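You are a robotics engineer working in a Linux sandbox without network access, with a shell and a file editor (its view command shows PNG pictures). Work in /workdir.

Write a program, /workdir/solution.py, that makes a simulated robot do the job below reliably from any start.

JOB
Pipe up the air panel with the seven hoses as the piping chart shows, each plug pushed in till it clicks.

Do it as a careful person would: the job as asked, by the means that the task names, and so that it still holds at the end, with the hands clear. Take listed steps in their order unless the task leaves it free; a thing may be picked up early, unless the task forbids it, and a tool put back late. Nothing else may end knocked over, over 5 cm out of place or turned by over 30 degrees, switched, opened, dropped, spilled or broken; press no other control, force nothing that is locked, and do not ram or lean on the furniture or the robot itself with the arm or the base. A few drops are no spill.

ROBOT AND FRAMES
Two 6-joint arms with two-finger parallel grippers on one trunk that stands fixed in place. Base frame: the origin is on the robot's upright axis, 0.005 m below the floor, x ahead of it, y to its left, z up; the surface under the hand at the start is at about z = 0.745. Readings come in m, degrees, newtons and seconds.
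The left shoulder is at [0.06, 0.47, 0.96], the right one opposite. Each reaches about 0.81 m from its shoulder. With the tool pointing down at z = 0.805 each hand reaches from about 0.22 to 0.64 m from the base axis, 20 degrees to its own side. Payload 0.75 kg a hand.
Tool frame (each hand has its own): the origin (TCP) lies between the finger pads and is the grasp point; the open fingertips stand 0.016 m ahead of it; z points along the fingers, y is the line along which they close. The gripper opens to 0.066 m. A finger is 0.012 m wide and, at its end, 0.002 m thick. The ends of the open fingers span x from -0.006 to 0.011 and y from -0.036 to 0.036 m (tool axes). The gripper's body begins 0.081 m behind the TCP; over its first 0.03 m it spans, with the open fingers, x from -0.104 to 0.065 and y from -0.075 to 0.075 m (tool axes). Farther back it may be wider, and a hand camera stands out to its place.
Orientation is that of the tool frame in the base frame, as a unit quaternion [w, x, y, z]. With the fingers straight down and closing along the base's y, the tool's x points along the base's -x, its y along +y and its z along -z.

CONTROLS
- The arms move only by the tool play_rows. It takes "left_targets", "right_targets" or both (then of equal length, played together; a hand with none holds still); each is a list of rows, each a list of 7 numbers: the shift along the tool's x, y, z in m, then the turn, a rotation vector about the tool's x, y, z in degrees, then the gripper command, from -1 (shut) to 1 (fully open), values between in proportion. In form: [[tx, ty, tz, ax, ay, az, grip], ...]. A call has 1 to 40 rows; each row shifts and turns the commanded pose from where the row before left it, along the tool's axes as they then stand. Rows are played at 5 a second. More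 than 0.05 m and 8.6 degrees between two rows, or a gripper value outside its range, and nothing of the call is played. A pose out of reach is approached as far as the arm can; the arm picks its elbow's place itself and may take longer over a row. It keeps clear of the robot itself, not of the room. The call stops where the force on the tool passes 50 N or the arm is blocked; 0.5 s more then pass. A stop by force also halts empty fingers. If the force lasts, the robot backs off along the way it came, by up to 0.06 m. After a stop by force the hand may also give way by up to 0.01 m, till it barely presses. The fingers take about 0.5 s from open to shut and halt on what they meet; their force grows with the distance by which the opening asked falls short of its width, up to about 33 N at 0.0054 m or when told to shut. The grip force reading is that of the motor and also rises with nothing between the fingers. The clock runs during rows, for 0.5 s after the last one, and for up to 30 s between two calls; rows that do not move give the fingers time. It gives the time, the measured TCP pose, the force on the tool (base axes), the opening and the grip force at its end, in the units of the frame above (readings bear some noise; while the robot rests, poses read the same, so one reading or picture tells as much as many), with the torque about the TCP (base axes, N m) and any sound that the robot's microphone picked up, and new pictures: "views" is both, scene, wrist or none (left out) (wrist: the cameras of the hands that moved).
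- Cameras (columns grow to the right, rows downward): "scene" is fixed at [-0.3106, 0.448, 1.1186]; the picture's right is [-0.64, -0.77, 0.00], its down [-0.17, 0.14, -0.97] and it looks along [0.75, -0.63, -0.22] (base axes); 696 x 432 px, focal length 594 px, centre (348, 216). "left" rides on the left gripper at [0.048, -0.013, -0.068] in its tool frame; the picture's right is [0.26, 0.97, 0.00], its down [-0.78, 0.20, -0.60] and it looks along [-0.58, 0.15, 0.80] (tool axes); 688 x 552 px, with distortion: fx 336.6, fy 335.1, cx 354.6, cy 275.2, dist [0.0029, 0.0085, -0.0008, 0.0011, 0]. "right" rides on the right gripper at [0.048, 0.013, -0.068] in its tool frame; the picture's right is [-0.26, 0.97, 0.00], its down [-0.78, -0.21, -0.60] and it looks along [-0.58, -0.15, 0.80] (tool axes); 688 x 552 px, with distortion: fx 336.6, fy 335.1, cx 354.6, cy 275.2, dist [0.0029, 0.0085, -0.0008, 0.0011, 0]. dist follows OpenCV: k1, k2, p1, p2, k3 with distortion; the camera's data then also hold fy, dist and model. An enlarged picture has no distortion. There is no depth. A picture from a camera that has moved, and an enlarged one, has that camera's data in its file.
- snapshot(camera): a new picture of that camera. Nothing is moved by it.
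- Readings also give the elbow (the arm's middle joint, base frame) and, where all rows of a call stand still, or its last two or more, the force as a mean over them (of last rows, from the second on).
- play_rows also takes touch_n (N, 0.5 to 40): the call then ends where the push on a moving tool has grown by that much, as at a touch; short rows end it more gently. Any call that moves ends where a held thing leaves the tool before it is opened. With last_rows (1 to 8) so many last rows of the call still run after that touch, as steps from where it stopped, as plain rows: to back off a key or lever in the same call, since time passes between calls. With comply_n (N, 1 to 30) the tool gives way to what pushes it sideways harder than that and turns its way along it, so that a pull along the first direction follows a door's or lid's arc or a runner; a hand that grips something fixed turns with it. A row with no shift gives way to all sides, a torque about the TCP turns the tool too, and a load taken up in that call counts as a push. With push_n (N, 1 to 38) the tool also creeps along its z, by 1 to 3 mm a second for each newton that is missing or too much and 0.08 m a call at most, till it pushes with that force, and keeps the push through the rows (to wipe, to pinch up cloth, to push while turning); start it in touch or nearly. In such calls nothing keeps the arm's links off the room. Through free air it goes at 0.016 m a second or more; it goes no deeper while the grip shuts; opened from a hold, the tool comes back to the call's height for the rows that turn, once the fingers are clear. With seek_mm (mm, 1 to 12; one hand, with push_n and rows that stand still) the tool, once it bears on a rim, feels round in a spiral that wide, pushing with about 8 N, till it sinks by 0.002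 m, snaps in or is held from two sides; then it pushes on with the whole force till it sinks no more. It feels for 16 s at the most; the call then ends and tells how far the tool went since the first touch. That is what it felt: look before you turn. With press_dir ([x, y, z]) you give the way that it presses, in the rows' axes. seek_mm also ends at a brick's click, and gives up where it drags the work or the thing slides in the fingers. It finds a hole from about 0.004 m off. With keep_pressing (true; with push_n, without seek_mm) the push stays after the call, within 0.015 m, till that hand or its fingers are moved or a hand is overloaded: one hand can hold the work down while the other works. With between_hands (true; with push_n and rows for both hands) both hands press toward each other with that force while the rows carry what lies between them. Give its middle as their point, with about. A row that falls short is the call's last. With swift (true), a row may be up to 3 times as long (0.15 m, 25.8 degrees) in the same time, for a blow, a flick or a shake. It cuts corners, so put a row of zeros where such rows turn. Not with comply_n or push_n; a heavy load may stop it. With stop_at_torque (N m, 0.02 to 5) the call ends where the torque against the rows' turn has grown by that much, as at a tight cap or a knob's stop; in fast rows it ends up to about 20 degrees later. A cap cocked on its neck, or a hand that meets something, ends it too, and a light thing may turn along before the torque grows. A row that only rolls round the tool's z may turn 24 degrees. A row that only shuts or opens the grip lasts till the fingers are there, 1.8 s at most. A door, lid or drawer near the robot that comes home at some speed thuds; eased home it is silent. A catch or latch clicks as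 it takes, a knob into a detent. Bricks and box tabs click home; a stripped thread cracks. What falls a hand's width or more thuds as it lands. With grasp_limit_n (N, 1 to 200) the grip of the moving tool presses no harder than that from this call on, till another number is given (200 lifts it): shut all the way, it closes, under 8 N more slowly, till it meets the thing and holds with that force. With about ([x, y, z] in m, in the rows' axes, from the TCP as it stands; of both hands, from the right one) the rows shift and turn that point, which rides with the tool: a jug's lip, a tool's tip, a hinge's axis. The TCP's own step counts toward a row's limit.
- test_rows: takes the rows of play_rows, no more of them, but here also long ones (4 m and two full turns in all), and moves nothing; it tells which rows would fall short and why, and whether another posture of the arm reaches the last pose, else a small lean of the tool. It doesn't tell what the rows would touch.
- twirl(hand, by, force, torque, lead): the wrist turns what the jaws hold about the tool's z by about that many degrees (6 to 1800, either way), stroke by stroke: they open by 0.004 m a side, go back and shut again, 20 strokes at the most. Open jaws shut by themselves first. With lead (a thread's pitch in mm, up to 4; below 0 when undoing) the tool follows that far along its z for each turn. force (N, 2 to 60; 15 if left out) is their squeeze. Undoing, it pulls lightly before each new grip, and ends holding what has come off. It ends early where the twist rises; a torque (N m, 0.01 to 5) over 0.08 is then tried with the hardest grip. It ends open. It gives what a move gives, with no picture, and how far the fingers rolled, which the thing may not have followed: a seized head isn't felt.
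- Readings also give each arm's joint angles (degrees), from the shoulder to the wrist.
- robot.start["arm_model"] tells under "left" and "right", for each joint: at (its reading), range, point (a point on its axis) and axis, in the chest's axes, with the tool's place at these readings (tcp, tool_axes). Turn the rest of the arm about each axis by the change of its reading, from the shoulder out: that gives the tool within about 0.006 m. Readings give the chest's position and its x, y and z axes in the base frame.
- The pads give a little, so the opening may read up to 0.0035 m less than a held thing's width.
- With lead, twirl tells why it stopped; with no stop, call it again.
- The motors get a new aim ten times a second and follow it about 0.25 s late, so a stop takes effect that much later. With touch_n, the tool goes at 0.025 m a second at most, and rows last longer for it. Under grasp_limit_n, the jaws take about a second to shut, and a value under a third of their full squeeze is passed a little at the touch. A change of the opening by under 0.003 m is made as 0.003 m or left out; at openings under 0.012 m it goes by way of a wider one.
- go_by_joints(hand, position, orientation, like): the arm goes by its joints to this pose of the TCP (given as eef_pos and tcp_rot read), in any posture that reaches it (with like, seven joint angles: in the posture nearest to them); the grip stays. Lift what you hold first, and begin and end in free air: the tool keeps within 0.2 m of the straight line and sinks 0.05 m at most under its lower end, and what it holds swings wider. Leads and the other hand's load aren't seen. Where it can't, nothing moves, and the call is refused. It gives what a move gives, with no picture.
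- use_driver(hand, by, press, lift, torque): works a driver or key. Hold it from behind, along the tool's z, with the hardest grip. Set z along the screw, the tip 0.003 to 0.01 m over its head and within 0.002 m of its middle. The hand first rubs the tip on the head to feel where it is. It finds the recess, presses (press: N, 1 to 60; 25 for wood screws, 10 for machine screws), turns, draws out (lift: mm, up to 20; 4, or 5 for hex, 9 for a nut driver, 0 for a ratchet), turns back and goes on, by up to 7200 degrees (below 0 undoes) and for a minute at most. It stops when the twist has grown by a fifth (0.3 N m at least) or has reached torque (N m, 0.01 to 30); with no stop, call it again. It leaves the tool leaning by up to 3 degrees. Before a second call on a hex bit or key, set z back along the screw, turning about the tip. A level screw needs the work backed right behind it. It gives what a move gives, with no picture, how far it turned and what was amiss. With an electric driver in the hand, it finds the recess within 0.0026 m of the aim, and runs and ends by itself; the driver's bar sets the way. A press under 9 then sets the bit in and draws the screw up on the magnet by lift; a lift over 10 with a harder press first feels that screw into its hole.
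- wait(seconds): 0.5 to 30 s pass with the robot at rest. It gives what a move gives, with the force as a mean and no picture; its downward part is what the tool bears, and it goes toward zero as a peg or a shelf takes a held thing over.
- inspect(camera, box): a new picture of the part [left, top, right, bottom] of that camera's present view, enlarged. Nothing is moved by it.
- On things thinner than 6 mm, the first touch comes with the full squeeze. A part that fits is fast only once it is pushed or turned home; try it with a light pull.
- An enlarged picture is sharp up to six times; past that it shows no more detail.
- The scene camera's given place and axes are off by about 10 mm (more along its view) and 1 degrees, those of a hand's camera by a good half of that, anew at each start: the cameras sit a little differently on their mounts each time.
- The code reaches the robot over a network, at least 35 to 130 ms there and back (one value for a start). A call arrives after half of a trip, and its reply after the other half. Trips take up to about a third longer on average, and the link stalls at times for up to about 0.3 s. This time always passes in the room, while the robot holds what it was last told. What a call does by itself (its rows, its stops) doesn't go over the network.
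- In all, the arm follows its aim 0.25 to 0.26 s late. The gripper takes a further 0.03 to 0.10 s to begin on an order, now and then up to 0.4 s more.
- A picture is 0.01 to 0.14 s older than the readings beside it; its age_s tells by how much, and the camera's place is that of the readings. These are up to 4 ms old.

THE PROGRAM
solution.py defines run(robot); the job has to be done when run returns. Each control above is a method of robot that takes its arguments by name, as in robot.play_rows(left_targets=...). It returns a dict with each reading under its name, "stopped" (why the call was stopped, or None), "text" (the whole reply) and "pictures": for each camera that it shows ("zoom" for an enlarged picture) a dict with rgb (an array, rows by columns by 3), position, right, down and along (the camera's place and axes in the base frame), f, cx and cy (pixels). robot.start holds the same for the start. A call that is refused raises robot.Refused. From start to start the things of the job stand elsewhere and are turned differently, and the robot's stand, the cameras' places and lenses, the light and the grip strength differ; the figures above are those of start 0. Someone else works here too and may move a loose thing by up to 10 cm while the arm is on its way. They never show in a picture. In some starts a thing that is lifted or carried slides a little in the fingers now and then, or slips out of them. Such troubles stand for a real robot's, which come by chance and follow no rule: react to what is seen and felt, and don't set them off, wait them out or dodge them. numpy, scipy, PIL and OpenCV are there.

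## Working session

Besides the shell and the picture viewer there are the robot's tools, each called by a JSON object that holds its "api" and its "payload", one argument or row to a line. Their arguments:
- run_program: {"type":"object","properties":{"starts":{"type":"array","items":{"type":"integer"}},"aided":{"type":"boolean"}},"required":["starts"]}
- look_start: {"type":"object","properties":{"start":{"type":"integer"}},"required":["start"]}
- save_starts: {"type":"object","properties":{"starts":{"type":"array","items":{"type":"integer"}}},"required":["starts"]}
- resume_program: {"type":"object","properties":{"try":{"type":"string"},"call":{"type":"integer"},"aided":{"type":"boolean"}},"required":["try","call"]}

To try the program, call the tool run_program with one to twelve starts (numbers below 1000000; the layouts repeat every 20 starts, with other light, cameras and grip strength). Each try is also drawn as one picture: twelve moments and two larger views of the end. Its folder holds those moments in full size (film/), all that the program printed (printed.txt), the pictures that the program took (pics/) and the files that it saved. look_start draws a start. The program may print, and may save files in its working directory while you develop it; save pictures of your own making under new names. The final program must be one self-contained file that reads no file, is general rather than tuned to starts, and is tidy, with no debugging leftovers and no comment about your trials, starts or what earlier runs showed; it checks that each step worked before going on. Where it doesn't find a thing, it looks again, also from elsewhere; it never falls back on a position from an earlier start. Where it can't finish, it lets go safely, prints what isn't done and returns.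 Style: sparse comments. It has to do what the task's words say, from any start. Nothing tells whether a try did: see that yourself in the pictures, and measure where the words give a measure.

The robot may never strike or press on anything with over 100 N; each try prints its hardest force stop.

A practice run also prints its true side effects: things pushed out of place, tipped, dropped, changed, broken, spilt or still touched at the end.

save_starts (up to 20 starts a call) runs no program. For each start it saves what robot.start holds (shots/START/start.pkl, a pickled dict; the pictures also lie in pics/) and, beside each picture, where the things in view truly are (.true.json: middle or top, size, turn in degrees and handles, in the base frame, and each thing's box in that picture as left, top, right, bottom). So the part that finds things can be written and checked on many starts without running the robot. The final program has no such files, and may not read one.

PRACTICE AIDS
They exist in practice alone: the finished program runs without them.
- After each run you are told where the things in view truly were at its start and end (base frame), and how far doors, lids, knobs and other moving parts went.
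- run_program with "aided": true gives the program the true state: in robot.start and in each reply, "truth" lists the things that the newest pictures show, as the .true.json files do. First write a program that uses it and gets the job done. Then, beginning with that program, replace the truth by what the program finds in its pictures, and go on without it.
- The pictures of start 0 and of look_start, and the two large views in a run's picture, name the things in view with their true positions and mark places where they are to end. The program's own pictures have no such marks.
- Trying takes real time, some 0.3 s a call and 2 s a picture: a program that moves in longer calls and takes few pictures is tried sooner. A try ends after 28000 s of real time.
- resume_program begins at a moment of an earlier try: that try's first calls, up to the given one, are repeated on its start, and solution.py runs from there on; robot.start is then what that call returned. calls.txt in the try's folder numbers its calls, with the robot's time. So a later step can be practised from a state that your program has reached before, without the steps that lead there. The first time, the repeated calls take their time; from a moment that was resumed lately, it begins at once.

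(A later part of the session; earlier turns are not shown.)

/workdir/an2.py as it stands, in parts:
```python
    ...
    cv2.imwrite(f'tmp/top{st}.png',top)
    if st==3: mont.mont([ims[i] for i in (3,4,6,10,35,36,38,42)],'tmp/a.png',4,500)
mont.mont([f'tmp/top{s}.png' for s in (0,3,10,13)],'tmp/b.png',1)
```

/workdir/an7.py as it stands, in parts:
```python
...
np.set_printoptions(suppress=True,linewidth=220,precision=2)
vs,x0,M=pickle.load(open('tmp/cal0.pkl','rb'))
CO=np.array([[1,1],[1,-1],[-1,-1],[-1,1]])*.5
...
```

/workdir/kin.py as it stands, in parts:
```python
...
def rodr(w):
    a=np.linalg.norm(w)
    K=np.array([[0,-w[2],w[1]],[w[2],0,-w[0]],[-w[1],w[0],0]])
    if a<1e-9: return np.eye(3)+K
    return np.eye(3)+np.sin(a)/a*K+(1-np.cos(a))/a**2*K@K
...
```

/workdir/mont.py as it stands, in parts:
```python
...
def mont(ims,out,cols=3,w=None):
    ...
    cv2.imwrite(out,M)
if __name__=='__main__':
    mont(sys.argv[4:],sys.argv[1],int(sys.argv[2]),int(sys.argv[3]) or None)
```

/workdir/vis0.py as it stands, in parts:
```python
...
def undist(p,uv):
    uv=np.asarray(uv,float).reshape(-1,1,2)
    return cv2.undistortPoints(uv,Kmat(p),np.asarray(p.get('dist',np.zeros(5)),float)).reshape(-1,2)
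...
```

```bash
cd /workdir; cat > an8.py <<'EOF'
import pickle,sys,numpy as np,copy,mont
from kin import *
from vis0 import *
from scipy.optimize import least_squares
np.set_printoptions(suppress=True,linewidth=220,precision=2)
vs,x0,M=pickle.load(open('tmp/cal0.pkl','rb'))
CO=np.array([[1,1],[1,-1],[-1,-1],[-1,1]])*.5
G=np.array([0,1,1,1,2,2,2,2,3,3,3,3,4,4]);m=x0[49:];S=x0[4]
P=np.c_[np.zeros(14),m[:14],np.array([m[14],0,m[15],m[16],m[17]])[G]][:,None,:]+np.c_[CO*(m[18:20]+.00005),np.zeros(4)]
Rp=rodr([0,0,x0[3]])
Z=[v for v in vs if v['zoom']]
for v in Z:
    c=Rp.T@(v['c']-x0[:3])/S;R=Rp.T@v['R']
    if len(v['ids']):
        def f(y):
            X=(P[v['ids']]-c-y[:3])@(R@rodr(y[3:]));return np.r_[((X[...,:2]/X[...,2:]-v['n'])*v['p']['f']/.2).ravel(),y[:3]/.0004,y[3:]/.0015]
        y=least_squares(f,np.zeros(6),x_scale=.001).x;c=c+y[:3];R=R@rodr(y[3:])
    v['pc'],v['pR']=c,R
def proj(v,X):
    X=(X-v['pc'])@v['pR'];return X[...,:2]/X[...,2:]*v['p']['f']+[v['p']['cx'],v['p']['cy']]
def cyl(c,a,r,t0,t1,eye,n=8,bev=0):
    d=eye-c;al=d@a;d=d-al*a;D=np.linalg.norm(d);u=d/D;w=np.cross(a,u)
    cs=r/D;sn=np.sqrt(1-cs*cs);pts=[];nr=[]
    for s in (1,-1):
        e=cs*u+s*sn*w
        for t in np.linspace(t0+.15*(t1-t0),t1-.15*(t1-t0),n): pts.append(c+a*t+r*e);nr.append(e)
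    for t,s in ((t0,-1),(t1,1)):
        far=(al-t)*s>0
        for ph in np.linspace(-.9,.9,n):
            e=np.cos(ph)*u*(-1 if far else 1)+np.sin(ph)*w
            pts.append(c+a*t+(r-bev)*e);nr.append(a*s+e*.0*(1 if far else -1)) if abs(al-t)<D*.3 else nr.append(a*s*(0 if far else 1)+e*(1 if far else 0))
    return np.array(pts),np.array(nr)
def edges(F,uv,n,L):
    ss=np.arange(-L,L+.01,.5);Q=uv[:,None]+ss[None,:,None]*n[:,None]
    val=ndi.map_coordinates(F,[Q[...,1],Q[...,0]],order=1,mode='nearest')
    g=-np.gradient(val,axis=1);k=g.argmax(1);pk=g.max(1)
    w=np.maximum(g-.5*pk[:,None],0)*(abs(ss-ss[k][:,None])<3)+1e-9
    return uv+((w*ss).sum(1)/w.sum(1))[:,None]*n,pk
def fit(model,x,views,feat,Ls,sig):
    for L in Ls:
        obs=[]
        for v in views:
            p,n=model(x,v);uv=proj(v,p);nn=proj(v,p+n*1e-4)-uv;nn/=np.linalg.norm(nn,axis=1)[:,None]
            e,pk=edges(feat(v),uv,nn,L);obs.append((e,nn,(pk>1.0)&(uv>3).all(1)&(uv<[684,544]).all(1)))
        f=lambda y:np.concatenate([(((proj(v,model(y,v)[0])-e)*nn).sum(1))[ok] for v,(e,nn,ok) in zip(views,obs)])
        x=least_squares(f,x,x_scale=sig,loss='cauchy',f_scale=max(.5,L/8)).x
    return x,np.median(abs(f(x))),obs
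def blue(v):
    if 'B' not in v:
        f=cv2.GaussianBlur(v['p']['rgb'].astype(np.float32),(0,0),1.0);v['B']=f[...,2]-f[...,0]
    return v['B']
ims=[]
def draw(v,model,x,o):
    im=v['p']['rgb'][...,::-1].copy()
    for u in proj(v,model(x,v)[0]): cv2.circle(im,tuple(u.round().astype(int)),1,(0,0,255),-1)
    for u in o[0][o[2]]: cv2.circle(im,tuple(u.round().astype(int)),1,(0,255,0),-1)
    ims.append(im)
if __name__=='__main__':
  for i in range(14):
    X=np.array([-.018,m[i],-.018])
    V=[v for v in Z if i in v['ids'] and (abs(proj(v,X)-[344,274])<[250,200]).all() and v['pc'][0]>-.06]
    def model(x,v):
        p,n=cyl(np.array(x[:3]),np.array([1.,0,0]),x[3],0,.0036,v['pc'],bev=.0004);return p[:24],n[:24]
    x,e,obs=fit(model,np.r_[-.021,m[i],-.018,.006],V,blue,(30,15,6,3),.001)
    print(i,len(V),x*1000,round(e,2),'dy',round((x[1]-m[i])*1000,2))
    if i in (0,2,9,12): draw(V[0],model,x,obs[0]);draw(V[1],model,x,obs[1])
  V=Z[14:17]
  def model(x,v): return cyl(np.array(x[:3]),np.array([np.cos(x[3]),np.sin(x[3]),0]),x[4],-x[5]/2,x[5]/2,v['pc'],bev=.0002)
  c=Rp.T@(np.array([.406,.137,.752])-x0[:3])/S
  x,e,obs=fit(model,np.r_[c,np.radians(9),.0066,.024],V,blue,(40,20,6,3),.001)
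  print('plug',x*1000,e,Rp@x[:3]*S+x0[:3])
  a=np.array([np.cos(x[3]),np.sin(x[3]),0])
  for v,o in zip(V,obs):
    draw(v,model,x,o)
    for t in np.arange(-.024,.0261,.002):
        for s in (-.0025,0,.0025): cv2.circle(ims[-1],tuple(proj(v,x[:3]+a*t+s*np.cross(a,[0,0,1])).round().astype(int)),1,(255,0,255),-1)
  mont.mont(ims[:4]+ims[-3:]+ims[4:6],'tmp/a.png',3)
EOF
time python an8.py
```

```text
0 2 [-18.84   4.4  -13.77   7.03] 0.15 dy -0.03
1 2 [-18.66 -51.97 -13.27   6.95] 0.25 dy 0.03
2 2 [-18.54 -89.77 -13.65   7.01] 0.22 dy -0.04
3 1 [ -32.86 -115.12   80.84   -0.08] 0.04 dy 12.44
4 3 [ -19.87 -176.85  -13.61    7.01] 0.2 dy 0.01
5 2 [ -19.83 -214.87  -13.61    7.  ] 0.18 dy -0.01
6 3 [ -19.63 -267.43  -13.49    6.99] 0.17 dy -0.03
7 3 [ -19.74 -305.56  -13.68    7.04] 0.22 dy 0.0
8 2 [ -20.05 -368.36   -3.36    6.3 ] 0.32 dy -2.46
9 3 [ -19.43 -404.23  -13.79    7.06] 0.31 dy 0.01
10 4 [ -19.34 -442.49  -13.71    7.04] 0.16 dy 0.02
11 3 [ -19.18 -480.8   -13.69    7.05] 0.32 dy -0.0
12 2 [ -18.84 -536.07  -12.98    6.98] 0.2 dy -0.05
13 2 [ -18.65 -634.89  -12.21    6.97] 0.18 dy -0.17
plug [-117.47  -32.76  -34.72  147.34    2.88   24.48] 1.0445005499838285 [0.41 0.13 0.75]/workdir/an8.py:23: RuntimeWarning: invalid value encountered in sqrt
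  cs=r/D;sn=np.sqrt(1-cs*cs);pts=[];nr=[]

real	0m2.450s
user	0m2.477s
sys	0m0.147s
```

View /workdir/tmp/a.png

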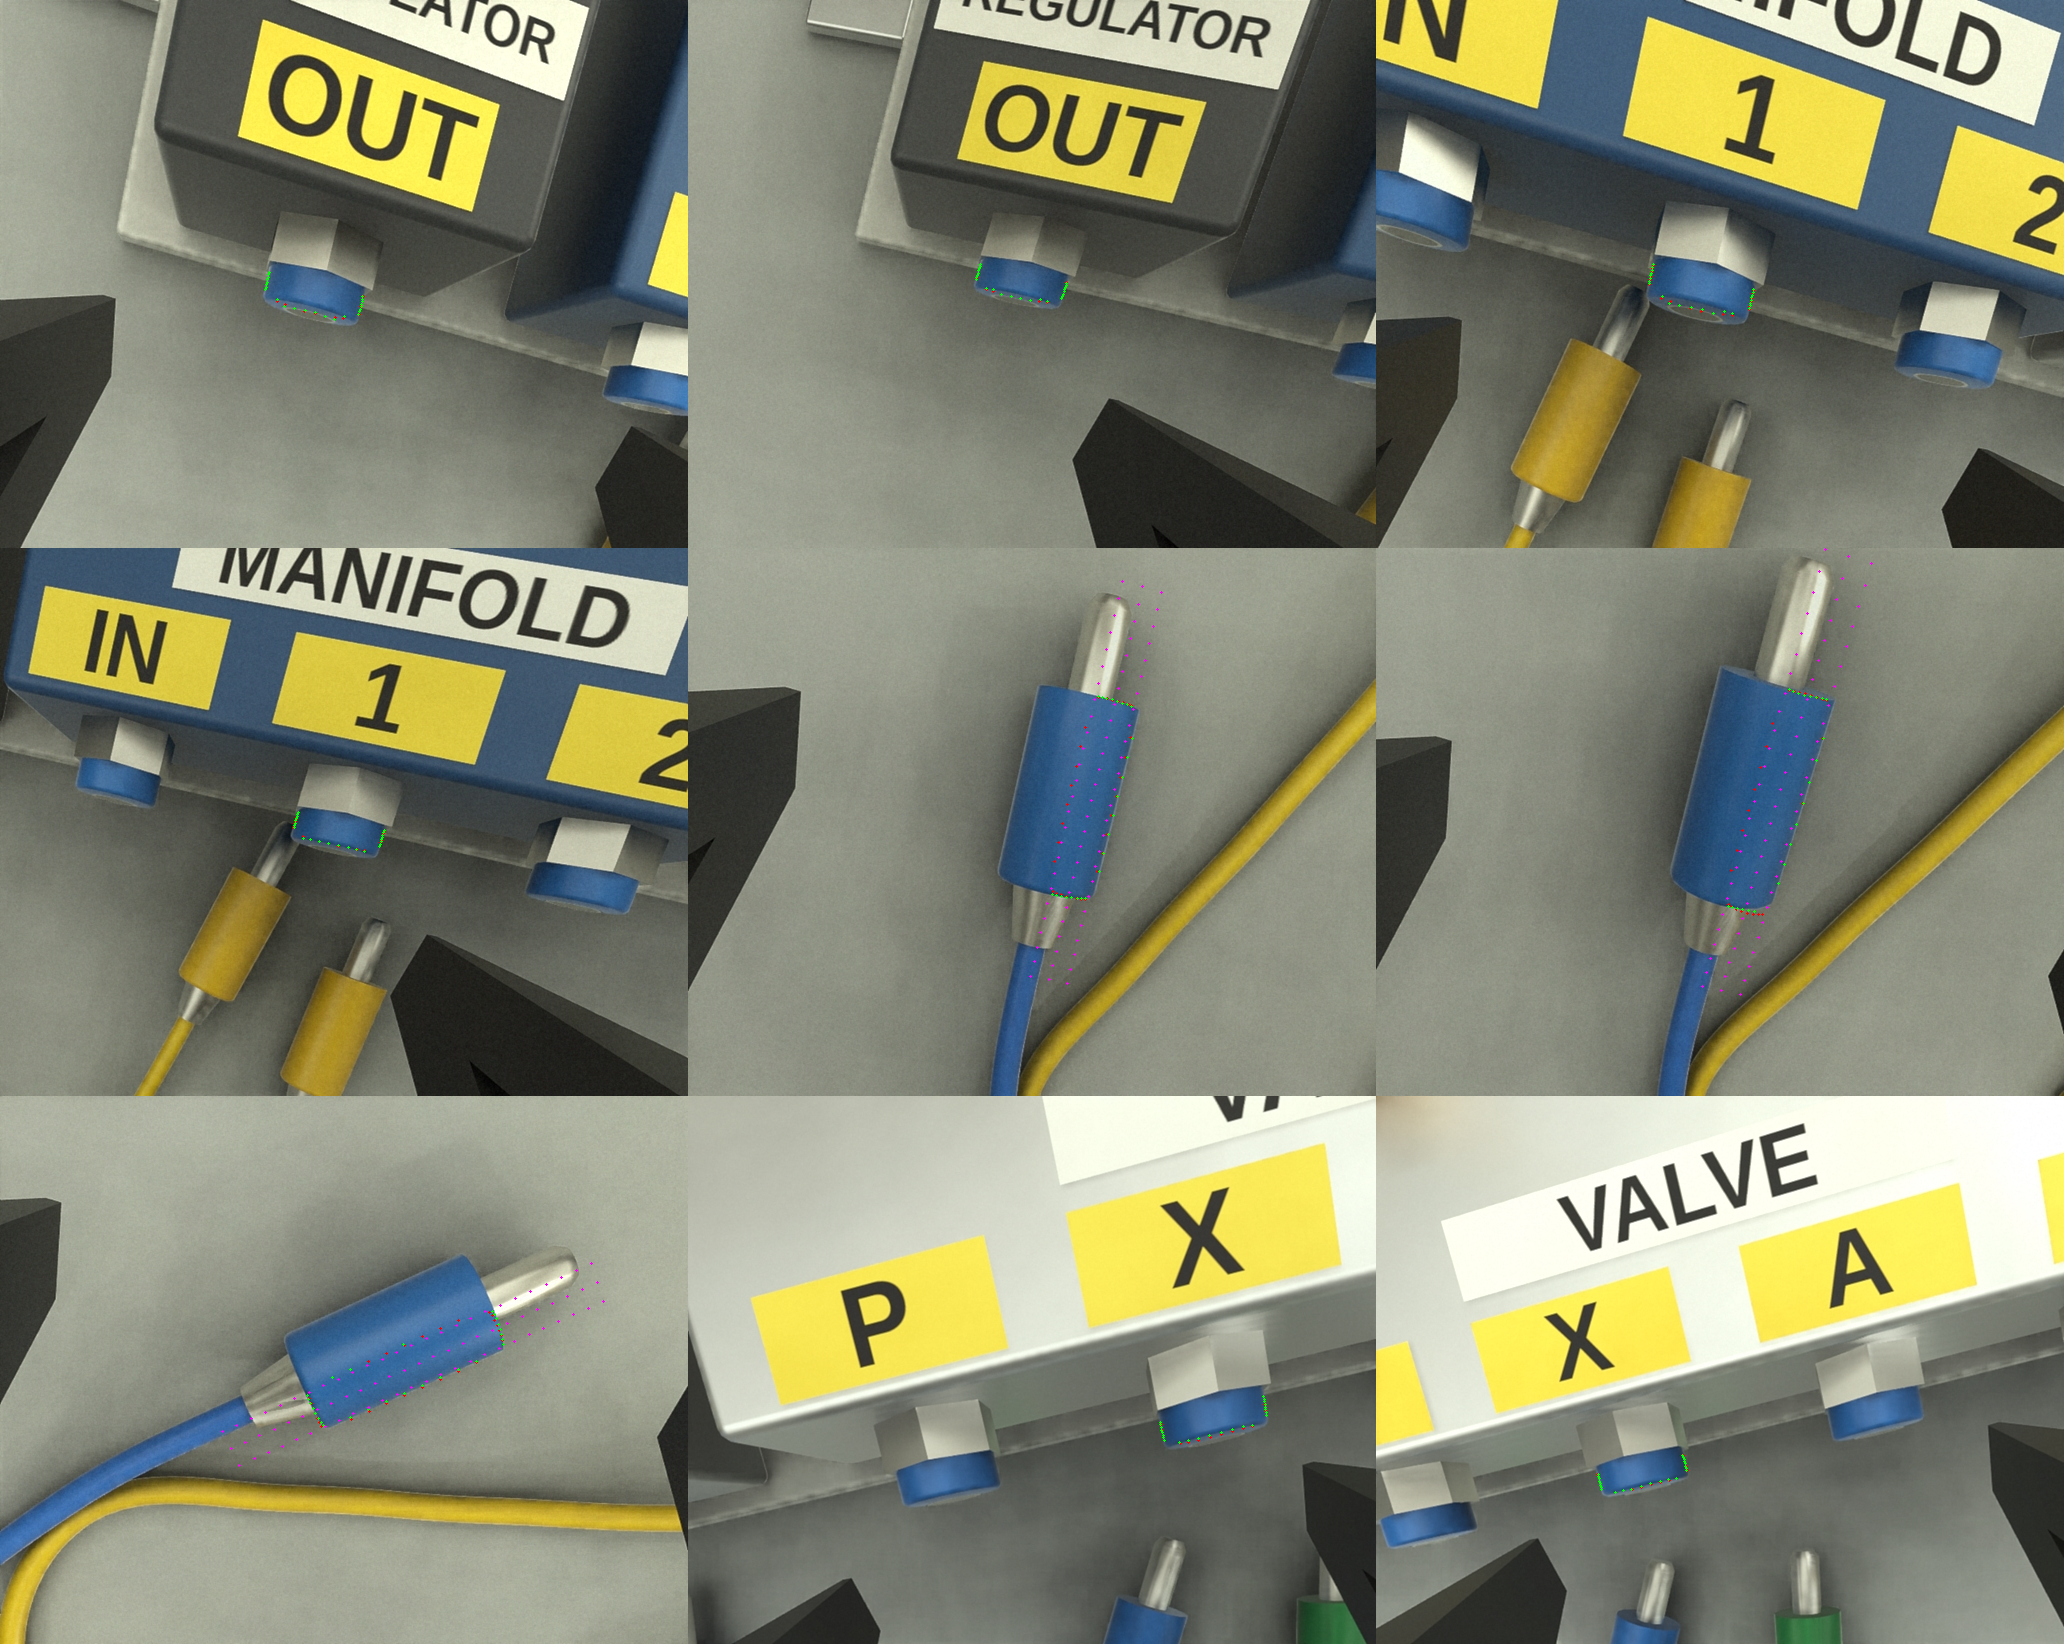

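```bash
cd /workdir; cat > an9.py <<'EOF'
from an8 import *
V=Z[14:17]
def model(x,v): return cyl(np.array(x[:3]),np.array([np.cos(x[3]),np.sin(x[3]),0]),x[4],-x[5]/2,x[5]/2,v['pc'],bev=.0002)
x,e,obs=fit(model,np.r_[-.1175,-.029,-.035,np.radians(8.5),.0066,.0245],V,blue,(20,10,6,3),.001)
print('plug',x*1000,e,Rp@x[:3]*S+x0[:3])
a=np.array([np.cos(x[3]),np.sin(x[3]),0])
for v,o in zip(V,obs):
    draw(v,model,x,o)
    for t in np.arange(-.024,.0261,.002):
        for s in (-.003,0,.003): cv2.circle(ims[-1],tuple(proj(v,x[:3]+a*t+s*np.cross(a,[0,0,1])).round().astype(int)),1,(255,0,255),-1)
for v in Z[17:20]+Z[50:53]:
    im=v['p']['rgb'][...,::-1].copy()
    im=np.clip((im/255.)**.5*255,0,255).astype(np.uint8)
    g=cv2.GaussianBlur(v['p']['rgb'].mean(2),(0,0),.8);mk=(g<95).astype(np.uint8)
    hh=v['h'];aa=v['a'];Rt=rodr(aa[15:18])@M[hh][1];ct=M[hh][0]+aa[12:15]
    print(hh,v['w'],ct*1000)
    for c in cv2.findContours(mk,cv2.RETR_EXTERNAL,cv2.CHAIN_APPROX_NONE)[0]:
        if cv2.contourArea(c)<1500: continue
        q=cv2.approxPolyDP(c,1.6,True).reshape(-1,2)
        for u in q:
            if u.min()<3 or u[0]>684 or u[1]>544: continue
            cv2.circle(im,tuple(u),3,(0,0,255),1)
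            d=Rt@np.r_[undist(v['p'],u)[0],1]
            yy=v['w']/2*(1 if (u[0]>330) else -1)
            print('  ',u,'on inner plane',(ct+d*(yy-ct[1])/d[1])*1000,'at z=16',(ct+d*(.016-ct[2])/d[2])*1000)
    ims.append(im)
mont.mont(ims,'tmp/a.png',3)
EOF
time python an9.py
```

```text
plug [-117.84  -30.15  -39.47  144.89    6.6    24.69] 0.254867175043399 [0.41 0.13 0.75]
left 0.0661 [ 39.59 -16.02 -59.72]
   [655 289] on inner plane [ 7.89 33.05 16.24] at z=16 [ 7.99 32.89 16.  ]
   [616 356] on inner plane [-2.13 33.05 15.99] at z=16 [-2.14 33.05 16.  ]
   [665 291] on inner plane [ 8.77 33.05 14.26] at z=16 [ 8.04 34.21 16.  ]
   [ 98 151] on inner plane [  8.3  -33.05  15.65] at z=16 [  8.16 -33.13  16.  ]
   [ 82 148] on inner plane [ 10.98 -33.05   8.98] at z=16 [  8.06 -34.79  16.  ]
   [ 95 234] on inner plane [ -2.22 -33.05  17.04] at z=16 [ -1.65 -32.82  16.  ]
   [ 99 168] on inner plane [  6.01 -33.05  16.67] at z=16 [  6.3 -32.9  16. ]
left 0.04 [ 39.59 -16.02 -59.72]
   [556 265] on inner plane [ 7.88 20.   16.18] at z=16 [ 7.96 19.91 16.  ]
   [522 335] on inner plane [-2.16 20.   15.97] at z=16 [-2.18 20.01 16.  ]
   [567 267] on inner plane [ 9.13 20.   13.39] at z=16 [ 8.04 21.29 16.  ]
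   [220 181] on inner plane [  8.58 -20.    14.97] at z=16 [  8.15 -20.05  16.  ]
   [203 178] on inner plane [ 18.22 -20.    -8.46] at z=16 [  8.02 -21.9   16.  ]
   [207 261] on inner plane [ -2.54 -20.    17.27] at z=16 [ -1.84 -19.93  16.  ]
left 0.02 [ 39.59 -16.02 -59.72]
   [476 246] on inner plane [ 7.73 10.   16.38] at z=16 [ 7.89  9.87 16.  ]
   [447 316] on inner plane [-2.08 10.   16.31] at z=16 [-1.91  9.89 16.  ]
   [625 544] on inner plane [ 11.09  10.   -30.71] at z=16 [-34.81  51.91  16.  ]
   [489 248] on inner plane [ 9.67 10.   12.07] at z=16 [ 8.03 11.43 16.  ]
   [308 203] on inner plane [  7.17 -10.    18.25] at z=16 [  8.1  -10.17  16.  ]
   [294 200] on inner plane [ -4.96 -10.    47.24] at z=16 [  8.05 -11.76  16.  ]
   [289 283] on inner plane [ -2.34 -10.    16.09] at z=16 [ -2.29 -10.01  16.  ]
right 0.0661 [ 49.48  13.09 -70.01]
   [112 307] on inner plane [  7.61 -33.05  15.81] at z=16 [  7.52 -33.15  16.  ]
   [ 99 310] on inner plane [  9.34 -33.05  12.28] at z=16 [  7.52 -35.14  16.  ]
   [  6 363] on inner plane [ 16.56 -33.05  -9.64] at z=16 [  2.57 -52.65  16.  ]
   [  3 361] on inner plane [ 16.98 -33.05  -9.86] at z=16 [  3.01 -52.89  16.  ]
   [  4 509] on inner plane [  7.74 -33.05 -22.01] at z=16 [-25.32 -69.59  16.  ]
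   [142 364] on inner plane [ -2.39 -33.05  15.68] at z=16 [ -2.59 -33.22  16.  ]
   [598 184] on inner plane [ 9.64 33.05 14.28] at z=16 [ 8.83 33.46 16.  ]
   [596 189] on inner plane [ 8.5  33.05 15.44] at z=16 [ 8.23 33.18 16.  ]
   [601 255] on inner plane [-0.61 33.05 14.94] at z=16 [-1.24 33.3  16.  ]
   [613 182] on inner plane [12.72 33.05  7.38] at z=16 [ 8.63 35.27 16.  ]
   [103  85] on inner plane [ 29.89 -33.05  46.74] at z=16 [ 35.05 -20.9   16.  ]
   [111 151] on inner plane [ 22.07 -33.05  38.63] at z=16 [ 27.78 -23.44  16.  ]
   [134 226] on inner plane [ 11.31 -33.05  34.34] at z=16 [ 18.02 -24.94  16.  ]
   [142 260] on inner plane [  6.7  -33.05  31.5 ] at z=16 [ 13.23 -26.    16.  ]
   [145 316] on inner plane [  1.07 -33.05  23.61] at z=16 [  5.01 -29.3   16.  ]
   [150 336] on inner plane [ -1.65 -33.05  22.05] at z=16 [  1.71 -30.02  16.  ]
   [164 355] on inner plane [ -6.28 -33.05  23.36] at z=16 [ -1.89 -29.41  16.  ]
   [177 365] on inner plane [-10.21 -33.05  25.92] at z=16 [ -4.04 -28.28  16.  ]
   [214 378] on inner plane [-21.89 -33.05  37.43] at z=16 [ -7.65 -23.85  16.  ]
   [239 383] on inner plane [-31.4  -33.05  48.  ] at z=16 [ -9.47 -20.54  16.  ]
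   [259 384] on inner plane [-40.31 -33.05  58.96] at z=16 [-10.4  -17.68  16.  ]
   [283 381] on inner plane [-53.11 -33.05  76.49] at z=16 [-10.75 -14.    16.  ]
   [305 373] on inner plane [-67.82 -33.05  99.21] at z=16 [-10.14 -10.36  16.  ]
   [321 359] on inner plane [-80.94 -33.05 124.21] at z=16 [-8.27 -7.34 16.  ]
   [330 343] on inner plane [-89.43 -33.05 145.83] at z=16 [-5.87 -5.29 16.  ]
   [347 295] on inner plane [ 118.48   33.05 -192.99] at z=16 [ 1.23 -0.87 16.  ]
   [360 247] on inner plane [ 129.17   33.05 -234.6 ] at z=16 [ 7.84  2.66 16.  ]
   [374 220] on inner plane [ 148.41   33.05 -291.65] at z=16 [11.09  5.35 16.  ]
   [414 157] on inner plane [  625.77    33.05 -1638.61] at z=16 [17.88 12.   16.  ]
   [466  32] on inner plane [ -3.41  33.05 165.57] at z=16 [30.17 20.38 16.  ]
   [453  54] on inner plane [-27.24  33.05 241.37] at z=16 [28.29 18.6  16.  ]
   [446  75] on inner plane [-56.79  33.05 323.89] at z=16 [26.28 17.45 16.  ]
   [434  97] on inner plane [-145.6    33.05  594.54] at z=16 [24.23 15.68 16.  ]
   [433 104] on inner plane [-173.89   33.05  669.02] at z=16 [23.48 15.41 16.  ]
   [406 162] on inner plane [ 343.87   33.05 -862.15] at z=16 [17.52 10.92 16.  ]
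   [366 226] on inner plane [ 136.4    33.05 -261.97] at z=16 [10.54  4.15 16.  ]
   [356 249] on inner plane [ 125.23   33.05 -225.89] at z=16 [ 7.69  2.08 16.  ]
   [341 305] on inner plane [ 114.69   33.05 -183.1 ] at z=16 [-0.11 -2.09 16.  ]
   [325 346] on inner plane [-84.12 -33.05 136.36] at z=16 [-6.2  -6.14 16.  ]
   [316 358] on inner plane [-76.08 -33.05 118.13] at z=16 [-7.92 -8.   16.  ]
   [303 365] on inner plane [-65.6  -33.05 100.23] at z=16 [ -8.66 -10.22  16.  ]
   [300 370] on inner plane [-63.72 -33.05  95.27] at z=16 [ -9.43 -10.92  16.  ]
   [287 371] on inner plane [-54.77 -33.05  82.99] at z=16 [ -9.12 -12.85  16.  ]
   [284 374] on inner plane [-53.13 -33.05  79.51] at z=16 [ -9.54 -13.45  16.  ]
   [272 376] on inner plane [-46.29 -33.05  69.76] at z=16 [ -9.45 -15.3   16.  ]
   [237 376] on inner plane [-29.98 -33.05  48.57] at z=16 [ -8.15 -20.38  16.  ]
   [198 367] on inner plane [-16.   -33.05  33.08] at z=16 [ -5.15 -25.4   16.  ]
   [171 351] on inner plane [ -7.55 -33.05  26.25] at z=16 [ -1.48 -28.14  16.  ]
   [157 332] on inner plane [ -2.76 -33.05  24.81] at z=16 [  2.09 -28.76  16.  ]
   [150 311] on inner plane [  0.53 -33.05  25.93] at z=16 [  5.59 -28.27  16.  ]
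   [151 297] on inner plane [  1.58 -33.05  28.49] at z=16 [  7.65 -27.2   16.  ]
   [147 248] on inner plane [  6.92 -33.05  35.23] at z=16 [ 14.7  -24.62  16.  ]
   [143 243] on inner plane [  8.13 -33.05  34.65] at z=16 [ 15.5  -24.83  16.  ]
   [143 234] on inner plane [  8.99 -33.05  36.17] at z=16 [ 16.69 -24.28  16.  ]
   [140 231] on inner plane [  9.81 -33.05  35.61] at z=16 [ 17.18 -24.48  16.  ]
   [141 223] on inner plane [ 10.42 -33.05  37.32] at z=16 [ 18.18 -23.88  16.  ]
   [136 219] on inner plane [ 11.66 -33.05  36.2 ] at z=16 [ 18.85 -24.27  16.  ]
   [135 204] on inner plane [ 13.3  -33.05  38.37] at z=16 [ 20.77 -23.53  16.  ]
   [133 203] on inner plane [ 13.72 -33.05  37.82] at z=16 [ 20.96 -23.71  16.  ]
   [133 207] on inner plane [ 13.32 -33.05  37.14] at z=16 [ 20.46 -23.95  16.  ]
   [130 202] on inner plane [ 14.29 -33.05  36.91] at z=16 [ 21.17 -24.03  16.  ]
   [128 193] on inner plane [ 15.49 -33.05  37.7 ] at z=16 [ 22.34 -23.75  16.  ]
   [130 188] on inner plane [ 15.69 -33.05  39.27] at z=16 [ 22.88 -23.23  16.  ]
   [125 183] on inner plane [ 16.94 -33.05  38.3 ] at z=16 [ 23.64 -23.55  16.  ]
   [123 169] on inner plane [ 18.63 -33.05  39.93] at z=16 [ 25.35 -23.01  16.  ]
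   [120 165] on inner plane [ 19.46 -33.05  39.51] at z=16 [ 25.9  -23.14  16.  ]
   [122 159] on inner plane [ 19.8  -33.05  41.25] at z=16 [ 26.53 -22.58  16.  ]
   [117 147] on inner plane [ 21.7  -33.05  41.44] at z=16 [ 28.04 -22.52  16.  ]
   [114 108] on inner plane [ 26.19 -33.05  47.01] at z=16 [ 32.36 -20.82  16.  ]
   [110 100] on inner plane [ 27.51 -33.05  46.85] at z=16 [ 33.31 -20.87  16.  ]
   [109  71] on inner plane [ 30.81 -33.05  51.58] at z=16 [ 36.28 -19.55  16.  ]
   [106  68] on inner plane [ 31.45 -33.05  50.89] at z=16 [ 36.66 -19.73  16.  ]
   [103  33] on inner plane [ 35.72 -33.05  55.98] at z=16 [ 40.09 -18.41  16.  ]
   [98 20] on inner plane [ 37.65 -33.05  56.24] at z=16 [ 41.42 -18.34  16.  ]
   [100  18] on inner plane [ 37.73 -33.05  57.46] at z=16 [ 41.55 -18.04  16.  ]
right 0.04 [ 49.48  13.09 -70.01]
   [493 210] on inner plane [10.57 20.   11.95] at z=16 [ 8.65 20.34 16.  ]
   [492 215] on inner plane [ 8.72 20.   14.51] at z=16 [ 8.   20.12 16.  ]
   [503 280] on inner plane [-0.04 20.   13.09] at z=16 [-1.77 20.24 16.  ]
   [597 514] on inner plane [  8.    20.   -34.82] at z=16 [-51.91  29.98  16.  ]
   [511 209] on inner plane [19.42 20.   -7.36] at z=16 [ 8.21 22.58 16.  ]
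   [500 208] on inner plane [14.9  20.    2.91] at z=16 [ 8.7  21.24 16.  ]
   [411 168] on inner plane [ 180.66   20.   -413.43] at z=16 [16.63 11.36 16.  ]
   [365 243] on inner plane [  79.     20.   -131.57] at z=16 [ 8.23  3.44 16.  ]
   [350 295] on inner plane [  74.12   20.   -113.83] at z=16 [ 1.13 -0.47 16.  ]
   [325 356] on inner plane [-46.83 -20.    74.35] at z=16 [-7.9  -6.62 16.  ]
   [305 374] on inner plane [-34.7  -20.    51.07] at z=16 [-10.32 -10.41  16.  ]
   [286 382] on inner plane [-25.5  -20.    36.55] at z=16 [-11.04 -13.62  16.  ]
   [269 385] on inner plane [-18.61 -20.    26.9 ] at z=16 [-10.95 -16.28  16.  ]
   [223 384] on inner plane [ -4.27 -20.     8.98] at z=16 [ -9.05 -22.94  16.  ]
   [221 382] on inner plane [ -3.65 -20.     8.64] at z=16 [ -8.62 -23.1   16.  ]
   [222 378] on inner plane [ -3.64 -20.     9.55] at z=16 [ -7.95 -22.68  16.  ]
   [248 381] on inner plane [-11.1  -20.    18.42] at z=16 [ -9.45 -19.1   16.  ]
   [282 378] on inner plane [-23.47 -20.    35.17] at z=16 [-10.18 -13.97  16.  ]
   [303 370] on inner plane [-33.34 -20.    50.7 ] at z=16 [ -9.54 -10.49  16.  ]
   [321 354] on inner plane [-43.8 -20.   71. ] at z=16 [-7.41 -7.09 16.  ]
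   [336 322] on inner plane [  71.18   20.   -105.81] at z=16 [-2.63 -3.5  16.  ]
   [355 255] on inner plane [  75.39   20.   -122.31] at z=16 [ 6.87  1.73 16.  ]
   [364 232] on inner plane [  78.66   20.   -133.24] at z=16 [ 9.79  3.69 16.  ]
   [395 185] on inner plane [ 107.48   20.   -214.65] at z=16 [14.99  8.98 16.  ]
   [411 156] on inner plane [ 201.92   20.   -487.74] at z=16 [18.09 11.67 16.  ]
   [473   6] on inner plane [35.6  20.    0.44] at z=16 [32.54 21.53 16.  ]
   [459  27] on inner plane [30.07 20.   19.67] at z=16 [30.86 19.72 16.  ]
   [457  36] on inner plane [28.   20.   24.91] at z=16 [30.02 19.35 16.  ]
   [433  86] on inner plane [-11.95  20.   150.  ] at z=16 [25.46 15.79 16.  ]
   [432  95] on inner plane [-22.36  20.   177.44] at z=16 [24.51 15.49 16.  ]
   [426 103] on inner plane [-64.57  20.   311.96] at z=16 [23.8  14.65 16.  ]
   [425 110] on inner plane [-92.29  20.   391.27] at z=16 [23.05 14.38 16.  ]
   [419 118] on inner plane [-392.29   20.   1328.72] at z=16 [22.32 13.52 16.  ]
   [399 164] on inner plane [ 121.97   20.   -264.87] at z=16 [17.49 10.04 16.  ]
   [362 223] on inner plane [  77.89   20.   -133.62] at z=16 [11.07  3.75 16.  ]
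   [352 249] on inner plane [  74.46   20.   -121.57] at z=16 [ 7.82  1.57 16.  ]
   [342 290] on inner plane [  72.15   20.   -111.21] at z=16 [ 2.16 -1.33 16.  ]
   [323 341] on inner plane [-44.57 -20.    77.69] at z=16 [-5.29 -6.18 16.  ]
   [304 360] on inner plane [-33.32 -20.    54.25] at z=16 [-7.83 -9.81 16.  ]
   [286 369] on inner plane [-24.7  -20.    39.59] at z=16 [ -8.73 -12.88  16.  ]
   [266 371] on inner plane [-16.59 -20.    28.25] at z=16 [ -8.35 -15.87  16.  ]
   [239 371] on inner plane [ -7.76 -20.    16.61] at z=16 [ -7.35 -19.77  16.  ]
   [223 368] on inner plane [ -3.25 -20.    11.38] at z=16 [ -6.24 -21.88  16.  ]
   [225 342] on inner plane [ -2.04 -20.    16.16] at z=16 [ -1.94 -19.94  16.  ]
   [198 285] on inner plane [  8.04 -20.    15.52] at z=16 [  7.81 -20.19  16.  ]
   [186 288] on inner plane [ 10.11 -20.    11.2 ] at z=16 [  7.78 -21.96  16.  ]
   [154 308] on inner plane [ 13.98 -20.     0.06] at z=16 [  5.91 -27.53  16.  ]
   [149 305] on inner plane [ 14.9  -20.    -0.75] at z=16 [  6.53 -28.    16.  ]
   [149 256] on inner plane [ 18.14 -20.     5.  ] at z=16 [ 13.54 -24.85  16.  ]
   [142 225] on inner plane [ 21.2  -20.     6.98] at z=16 [ 17.89 -23.88  16.  ]
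   [126 179] on inner plane [ 26.32 -20.     8.41] at z=16 [ 24.08 -23.2   16.  ]
   [119 151] on inner plane [ 29.07 -20.     9.96] at z=16 [ 27.53 -22.5   16.  ]
   [95 54] on inner plane [ 38.41 -20.    15.33] at z=16 [ 38.33 -20.26  16.  ]
   [105 131] on inner plane [ 31.8  -20.     8.73] at z=16 [ 30.17 -23.05  16.  ]
   [111 160] on inner plane [ 29.17 -20.     6.86] at z=16 [ 26.75 -23.94  16.  ]
   [139 255] on inner plane [ 19.52 -20.     2.65] at z=16 [ 14.01 -26.08  16.  ]
   [143 313] on inner plane [ 15.23 -20.    -2.97] at z=16 [  5.53 -29.36  16.  ]
   [139 317] on inner plane [ 15.52 -20.    -4.25] at z=16 [  5.06 -30.19  16.  ]
   [137 315] on inner plane [ 15.91 -20.    -4.45] at z=16 [  5.44 -30.32  16.  ]
   [134 261] on inner plane [ 19.74 -20.     0.8 ] at z=16 [ 13.36 -27.1   16.  ]
   [128 235] on inner plane [ 22.19 -20.     2.35] at z=16 [ 17.04 -26.24  16.  ]
   [103 157] on inner plane [ 30.1  -20.     5.27] at z=16 [ 27.34 -24.72  16.  ]
   [83 24] on inner plane [ 41.5  -20.    15.69] at z=16 [ 41.47 -20.12  16.  ]
   [101 156] on inner plane [ 30.35 -20.     4.91] at z=16 [ 27.52 -24.9   16.  ]
   [131 253] on inner plane [ 20.64 -20.     1.01] at z=16 [ 14.55 -26.98  16.  ]
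   [137 318] on inner plane [ 15.73 -20.    -4.77] at z=16 [  4.98 -30.53  16.  ]
   [ 19 393] on inner plane [ 23.5  -20.   -27.41] at z=16 [ -2.97 -53.72  16.  ]
   [ 15 392] on inner plane [ 23.85 -20.   -27.72] at z=16 [ -2.64 -54.21  16.  ]
   [ 10 367] on inner plane [ 25.4  -20.   -26.59] at z=16 [  1.77 -52.46  16.  ]
   [  5 362] on inner plane [ 25.99 -20.   -26.75] at z=16 [  2.77 -52.7   16.  ]
   [  7 359] on inner plane [ 25.99 -20.   -26.37] at z=16 [  3.18 -52.12  16.  ]
   [ 10 396] on inner plane [ 24.04 -20.   -28.43] at z=16 [ -3.15 -55.36  16.  ]
   [  5 402] on inner plane [ 24.13 -20.   -29.25] at z=16 [ -4.01 -56.73  16.  ]
   [ 76 539] on inner plane [ 11.59 -20.   -31.67] at z=16 [-35.53 -61.15  16.  ]
   [220 385] on inner plane [ -3.59 -20.     7.88] at z=16 [ -9.12 -23.45  16.  ]
   [261 386] on inner plane [-15.74 -20.    23.  ] at z=16 [-10.83 -17.51  16.  ]
   [292 381] on inner plane [-28.27 -20.    40.4 ] at z=16 [-11.09 -12.69  16.  ]
   [313 371] on inner plane [-39.33 -20.    58.24] at z=16 [-10.08  -9.1   16.  ]
   [328 357] on inner plane [-49.19 -20.    77.16] at z=16 [-8.18 -6.25 16.  ]
   [345 321] on inner plane [  73.05   20.   -108.8 ] at z=16 [-2.79 -2.23 16.  ]
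   [368 246] on inner plane [  80.26   20.   -133.39] at z=16 [ 7.71  3.72 16.  ]
   [423 154] on inner plane [-5622.77    20.   15413.83] at z=16 [17.97 13.13 16.  ]
right 0.02 [ 49.48  13.09 -70.01]
   [416 229] on inner plane [ 3.76 10.   26.  ] at z=16 [ 8.52 10.32 16.  ]
   [415 233] on inner plane [ 6.86 10.   18.37] at z=16 [ 8.   10.08 16.  ]
   [430 296] on inner plane [-4.86 10.   21.19] at z=16 [-1.77 10.18 16.  ]
   [504 529] on inner plane [ 477.86   10.   -433.79] at z=16 [-51.8   13.82  16.  ]
   [429 228] on inner plane [-65.13  10.   169.01] at z=16 [ 8.24 11.98 16.  ]
   [417 164] on inner plane [-60.4   10.   220.39] at z=16 [16.94 12.18 16.  ]
   [369 242] on inner plane [ 35.48  10.   -40.81] at z=16 [ 8.24  3.98 16.  ]
   [351 301] on inner plane [ 38.32  10.   -50.55] at z=16 [ 0.17 -0.58 16.  ]
   [330 351] on inner plane [-20.3  -10.    35.82] at z=16 [-7.23 -5.67 16.  ]
   [313 370] on inner plane [-12.46 -10.    19.7 ] at z=16 [-9.9  -9.05 16.  ]
   [292 380] on inner plane [ -4.73 -10.     7.2 ] at z=16 [-10.91 -12.63  16.  ]
   [288 378] on inner plane [ -3.32 -10.     5.82] at z=16 [-10.4 -13.1  16. ]
   [290 374] on inner plane [ -3.8  -10.     7.35] at z=16 [ -9.76 -12.58  16.  ]
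   [302 370] on inner plane [ -7.93 -10.    13.71] at z=16 [ -9.5  -10.63  16.  ]
   [314 362] on inner plane [-12.6  -10.    22.01] at z=16 [-8.54 -8.49 16.  ]
   [327 346] on inner plane [-18.46 -10.    34.8 ] at z=16 [-6.27 -5.86 16.  ]
   [346 297] on inner plane [ 38.9   10.   -51.25] at z=16 [ 0.96 -1.08 16.  ]
   [364 237] on inner plane [ 36.43  10.   -42.22] at z=16 [ 9.1   3.52 16.  ]
   [403 175] on inner plane [13.41 10.   22.66] at z=16 [16.   10.22 16.  ]
   [422 140] on inner plane [  409.6     10.   -1109.23] at z=16 [19.68 13.35 16.  ]
   [472  18] on inner plane [  56.35   10.   -102.66] at z=16 [31.4  21.24 16.  ]
   [459  38] on inner plane [  58.95   10.   -111.31] at z=16 [29.76 19.53 16.  ]
   [438  91] on inner plane [  73.7    10.   -154.32] at z=16 [24.78 16.25 16.  ]
   [433  98] on inner plane [  81.45   10.   -178.56] at z=16 [24.15 15.54 16.  ]
   [432 104] on inner plane [  85.81   10.   -190.34] at z=16 [23.51 15.3  16.  ]
   [427 109] on inner plane [ 102.56   10.   -243.07] at z=16 [23.1  14.63 16.  ]
   [426 117] on inner plane [ 117.15   10.   -283.54] at z=16 [22.22 14.34 16.  ]
   [406 158] on inner plane [ 2.3  10.   58.91] at z=16 [18.   11.03 16.  ]
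   [364 226] on inner plane [ 36.4   10.   -41.08] at z=16 [10.6  3.9 16. ]
   [352 259] on inner plane [ 38.28  10.   -47.65] at z=16 [ 6.4  1.2 16. ]
   [342 298] on inner plane [ 39.31  10.   -51.98] at z=16 [ 0.94 -1.66 16.  ]
   [324 342] on inner plane [-16.71 -10.    33.55] at z=16 [-5.49 -6.09 16.  ]
   [311 356] on inner plane [-11.04 -10.    21.51] at z=16 [-7.39 -8.61 16.  ]
   [296 364] on inner plane [ -5.45 -10.    11.86] at z=16 [ -8.23 -11.17  16.  ]
   [289 362] on inner plane [ -2.95 -10.     8.96] at z=16 [ -7.63 -12.06  16.  ]
   [291 327] on inner plane [ -2.02 -10.    16.28] at z=16 [-1.85 -9.93 16.  ]
   [268 268] on inner plane [  8.05 -10.    15.7 ] at z=16 [  7.9  -10.08  16.  ]
   [257 270] on inner plane [ 10.69 -10.    10.39] at z=16 [  7.98 -11.61  16.  ]
   [168 331] on inner plane [ 22.17 -10.   -20.68] at z=16 [  1.86 -27.17  16.  ]
   [163 332] on inner plane [ 22.69 -10.   -21.59] at z=16 [  1.88 -27.93  16.  ]
   [157 328] on inner plane [ 23.51 -10.   -22.24] at z=16 [  2.72 -28.48  16.  ]
   [151 281] on inner plane [ 26.24 -10.   -19.41] at z=16 [  9.98 -26.16  16.  ]
   [151 253] on inner plane [ 27.56 -10.   -17.05] at z=16 [ 13.89 -24.41  16.  ]
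   [141 210] on inner plane [ 30.58 -10.   -15.18] at z=16 [ 19.83 -23.13  16.  ]
   [125 163] on inner plane [ 34.21 -10.   -14.11] at z=16 [ 25.98 -22.44  16.  ]
   [123 143] on inner plane [ 35.39 -10.   -12.76] at z=16 [ 28.31 -21.6   16.  ]
   [118 130] on inner plane [ 36.4  -10.   -12.59] at z=16 [ 29.89 -21.5   16.  ]
   [117  96] on inner plane [ 38.31 -10.    -9.77] at z=16 [ 33.52 -19.88  16.  ]
   [113  89] on inner plane [ 38.92 -10.    -9.96] at z=16 [ 34.36 -19.98  16.  ]
   [111  77] on inner plane [ 39.7  -10.    -9.29] at z=16 [ 35.62 -19.62  16.  ]
   [111  61] on inner plane [ 40.6  -10.    -7.83] at z=16 [ 37.2  -18.85  16.  ]
   [102  61] on inner plane [ 41.05 -10.    -9.69] at z=16 [ 37.45 -19.83  16.  ]
   [112 142] on inner plane [ 36.16 -10.   -14.72] at z=16 [ 28.75 -22.83  16.  ]
   [122 184] on inner plane [ 33.36 -10.   -16.42] at z=16 [ 23.61 -23.97  16.  ]
   [129 201] on inner plane [ 32.   -10.   -16.59] at z=16 [ 21.33 -24.09  16.  ]
   [142 248] on inner plane [ 28.64 -10.   -18.22] at z=16 [ 14.86 -25.26  16.  ]
   [145 273] on inner plane [ 27.19 -10.   -19.76] at z=16 [ 11.32 -26.44  16.  ]
   [145 310] on inner plane [ 25.52 -10.   -22.7 ] at z=16 [  5.92 -28.89  16.  ]
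   [148 324] on inner plane [ 24.61 -10.   -23.32] at z=16 [  3.67 -29.45  16.  ]
   [155 338] on inner plane [ 23.29 -10.   -23.34] at z=16 [  1.21 -29.46  16.  ]
   [ 30 425] on inner plane [ 29.7 -10.  -41. ] at z=16 [ -9.16 -55.37  16.  ]
   [ 16 432] on inner plane [ 30.26 -10.   -42.18] at z=16 [ -9.92 -58.29  16.  ]
   [ 20 412] on inner plane [ 30.68 -10.   -41.06] at z=16 [ -6.38 -55.52  16.  ]
   [ 17 406] on inner plane [ 31.04 -10.   -40.99] at z=16 [ -5.18 -55.35  16.  ]
   [ 19 395] on inner plane [ 31.29 -10.   -40.37] at z=16 [ -3.31 -53.92  16.  ]
   [ 15 389] on inner plane [ 31.7  -10.   -40.37] at z=16 [ -2.12 -53.91  16.  ]
   [ 16 381] on inner plane [ 31.91 -10.   -39.94] at z=16 [ -0.79 -52.96  16.  ]
   [ 13 376] on inner plane [ 32.23 -10.   -39.92] at z=16 [  0.16 -52.91  16.  ]
   [ 13 369] on inner plane [ 32.46 -10.   -39.6 ] at z=16 [  1.33 -52.22  16.  ]
   [  9 365] on inner plane [ 32.79 -10.   -39.69] at z=16 [  2.13 -52.41  16.  ]
   [ 11 363] on inner plane [ 32.76 -10.   -39.47] at z=16 [  2.39 -51.93  16.  ]
   [  9 354] on inner plane [ 33.16 -10.   -39.2 ] at z=16 [  3.92 -51.36  16.  ]
   [  4 340] on inner plane [ 33.87 -10.   -38.9 ] at z=16 [  6.31 -50.76  16.  ]
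   [ 15 408] on inner plane [ 31.08 -10.   -41.21] at z=16 [ -5.46 -55.86  16.  ]
   [ 14 433] on inner plane [ 30.34 -10.   -42.35] at z=16 [-10.03 -58.71  16.  ]
   [287 383] on inner plane [ -3.21 -10.     4.59] at z=16 [-11.26 -13.53  16.  ]
   [319 367] on inner plane [-15.1  -10.    24.01] at z=16 [-9.6  -8.03 16.  ]
   [334 350] on inner plane [ 39.83  10.   -55.36] at z=16 [-7.2  -5.06 16.  ]
   [342 335] on inner plane [ 39.18  10.   -53.74] at z=16 [-4.97 -3.25 16.  ]
   [354 302] on inner plane [ 37.96  10.   -50.02] at z=16 [-0.09 -0.21 16.  ]
   [364 265] on inner plane [ 36.5   10.   -44.84] at z=16 [ 5.13  2.53 16.  ]
   [376 234] on inner plane [ 33.79  10.   -36.57] at z=16 [ 9.12  5.14 16.  ]
   [423 160] on inner plane [-881.73   10.   2414.47] at z=16 [17.24 12.98 16.  ]
real	0m0.940s
user	0m0.912s
sys	0m0.191s
```

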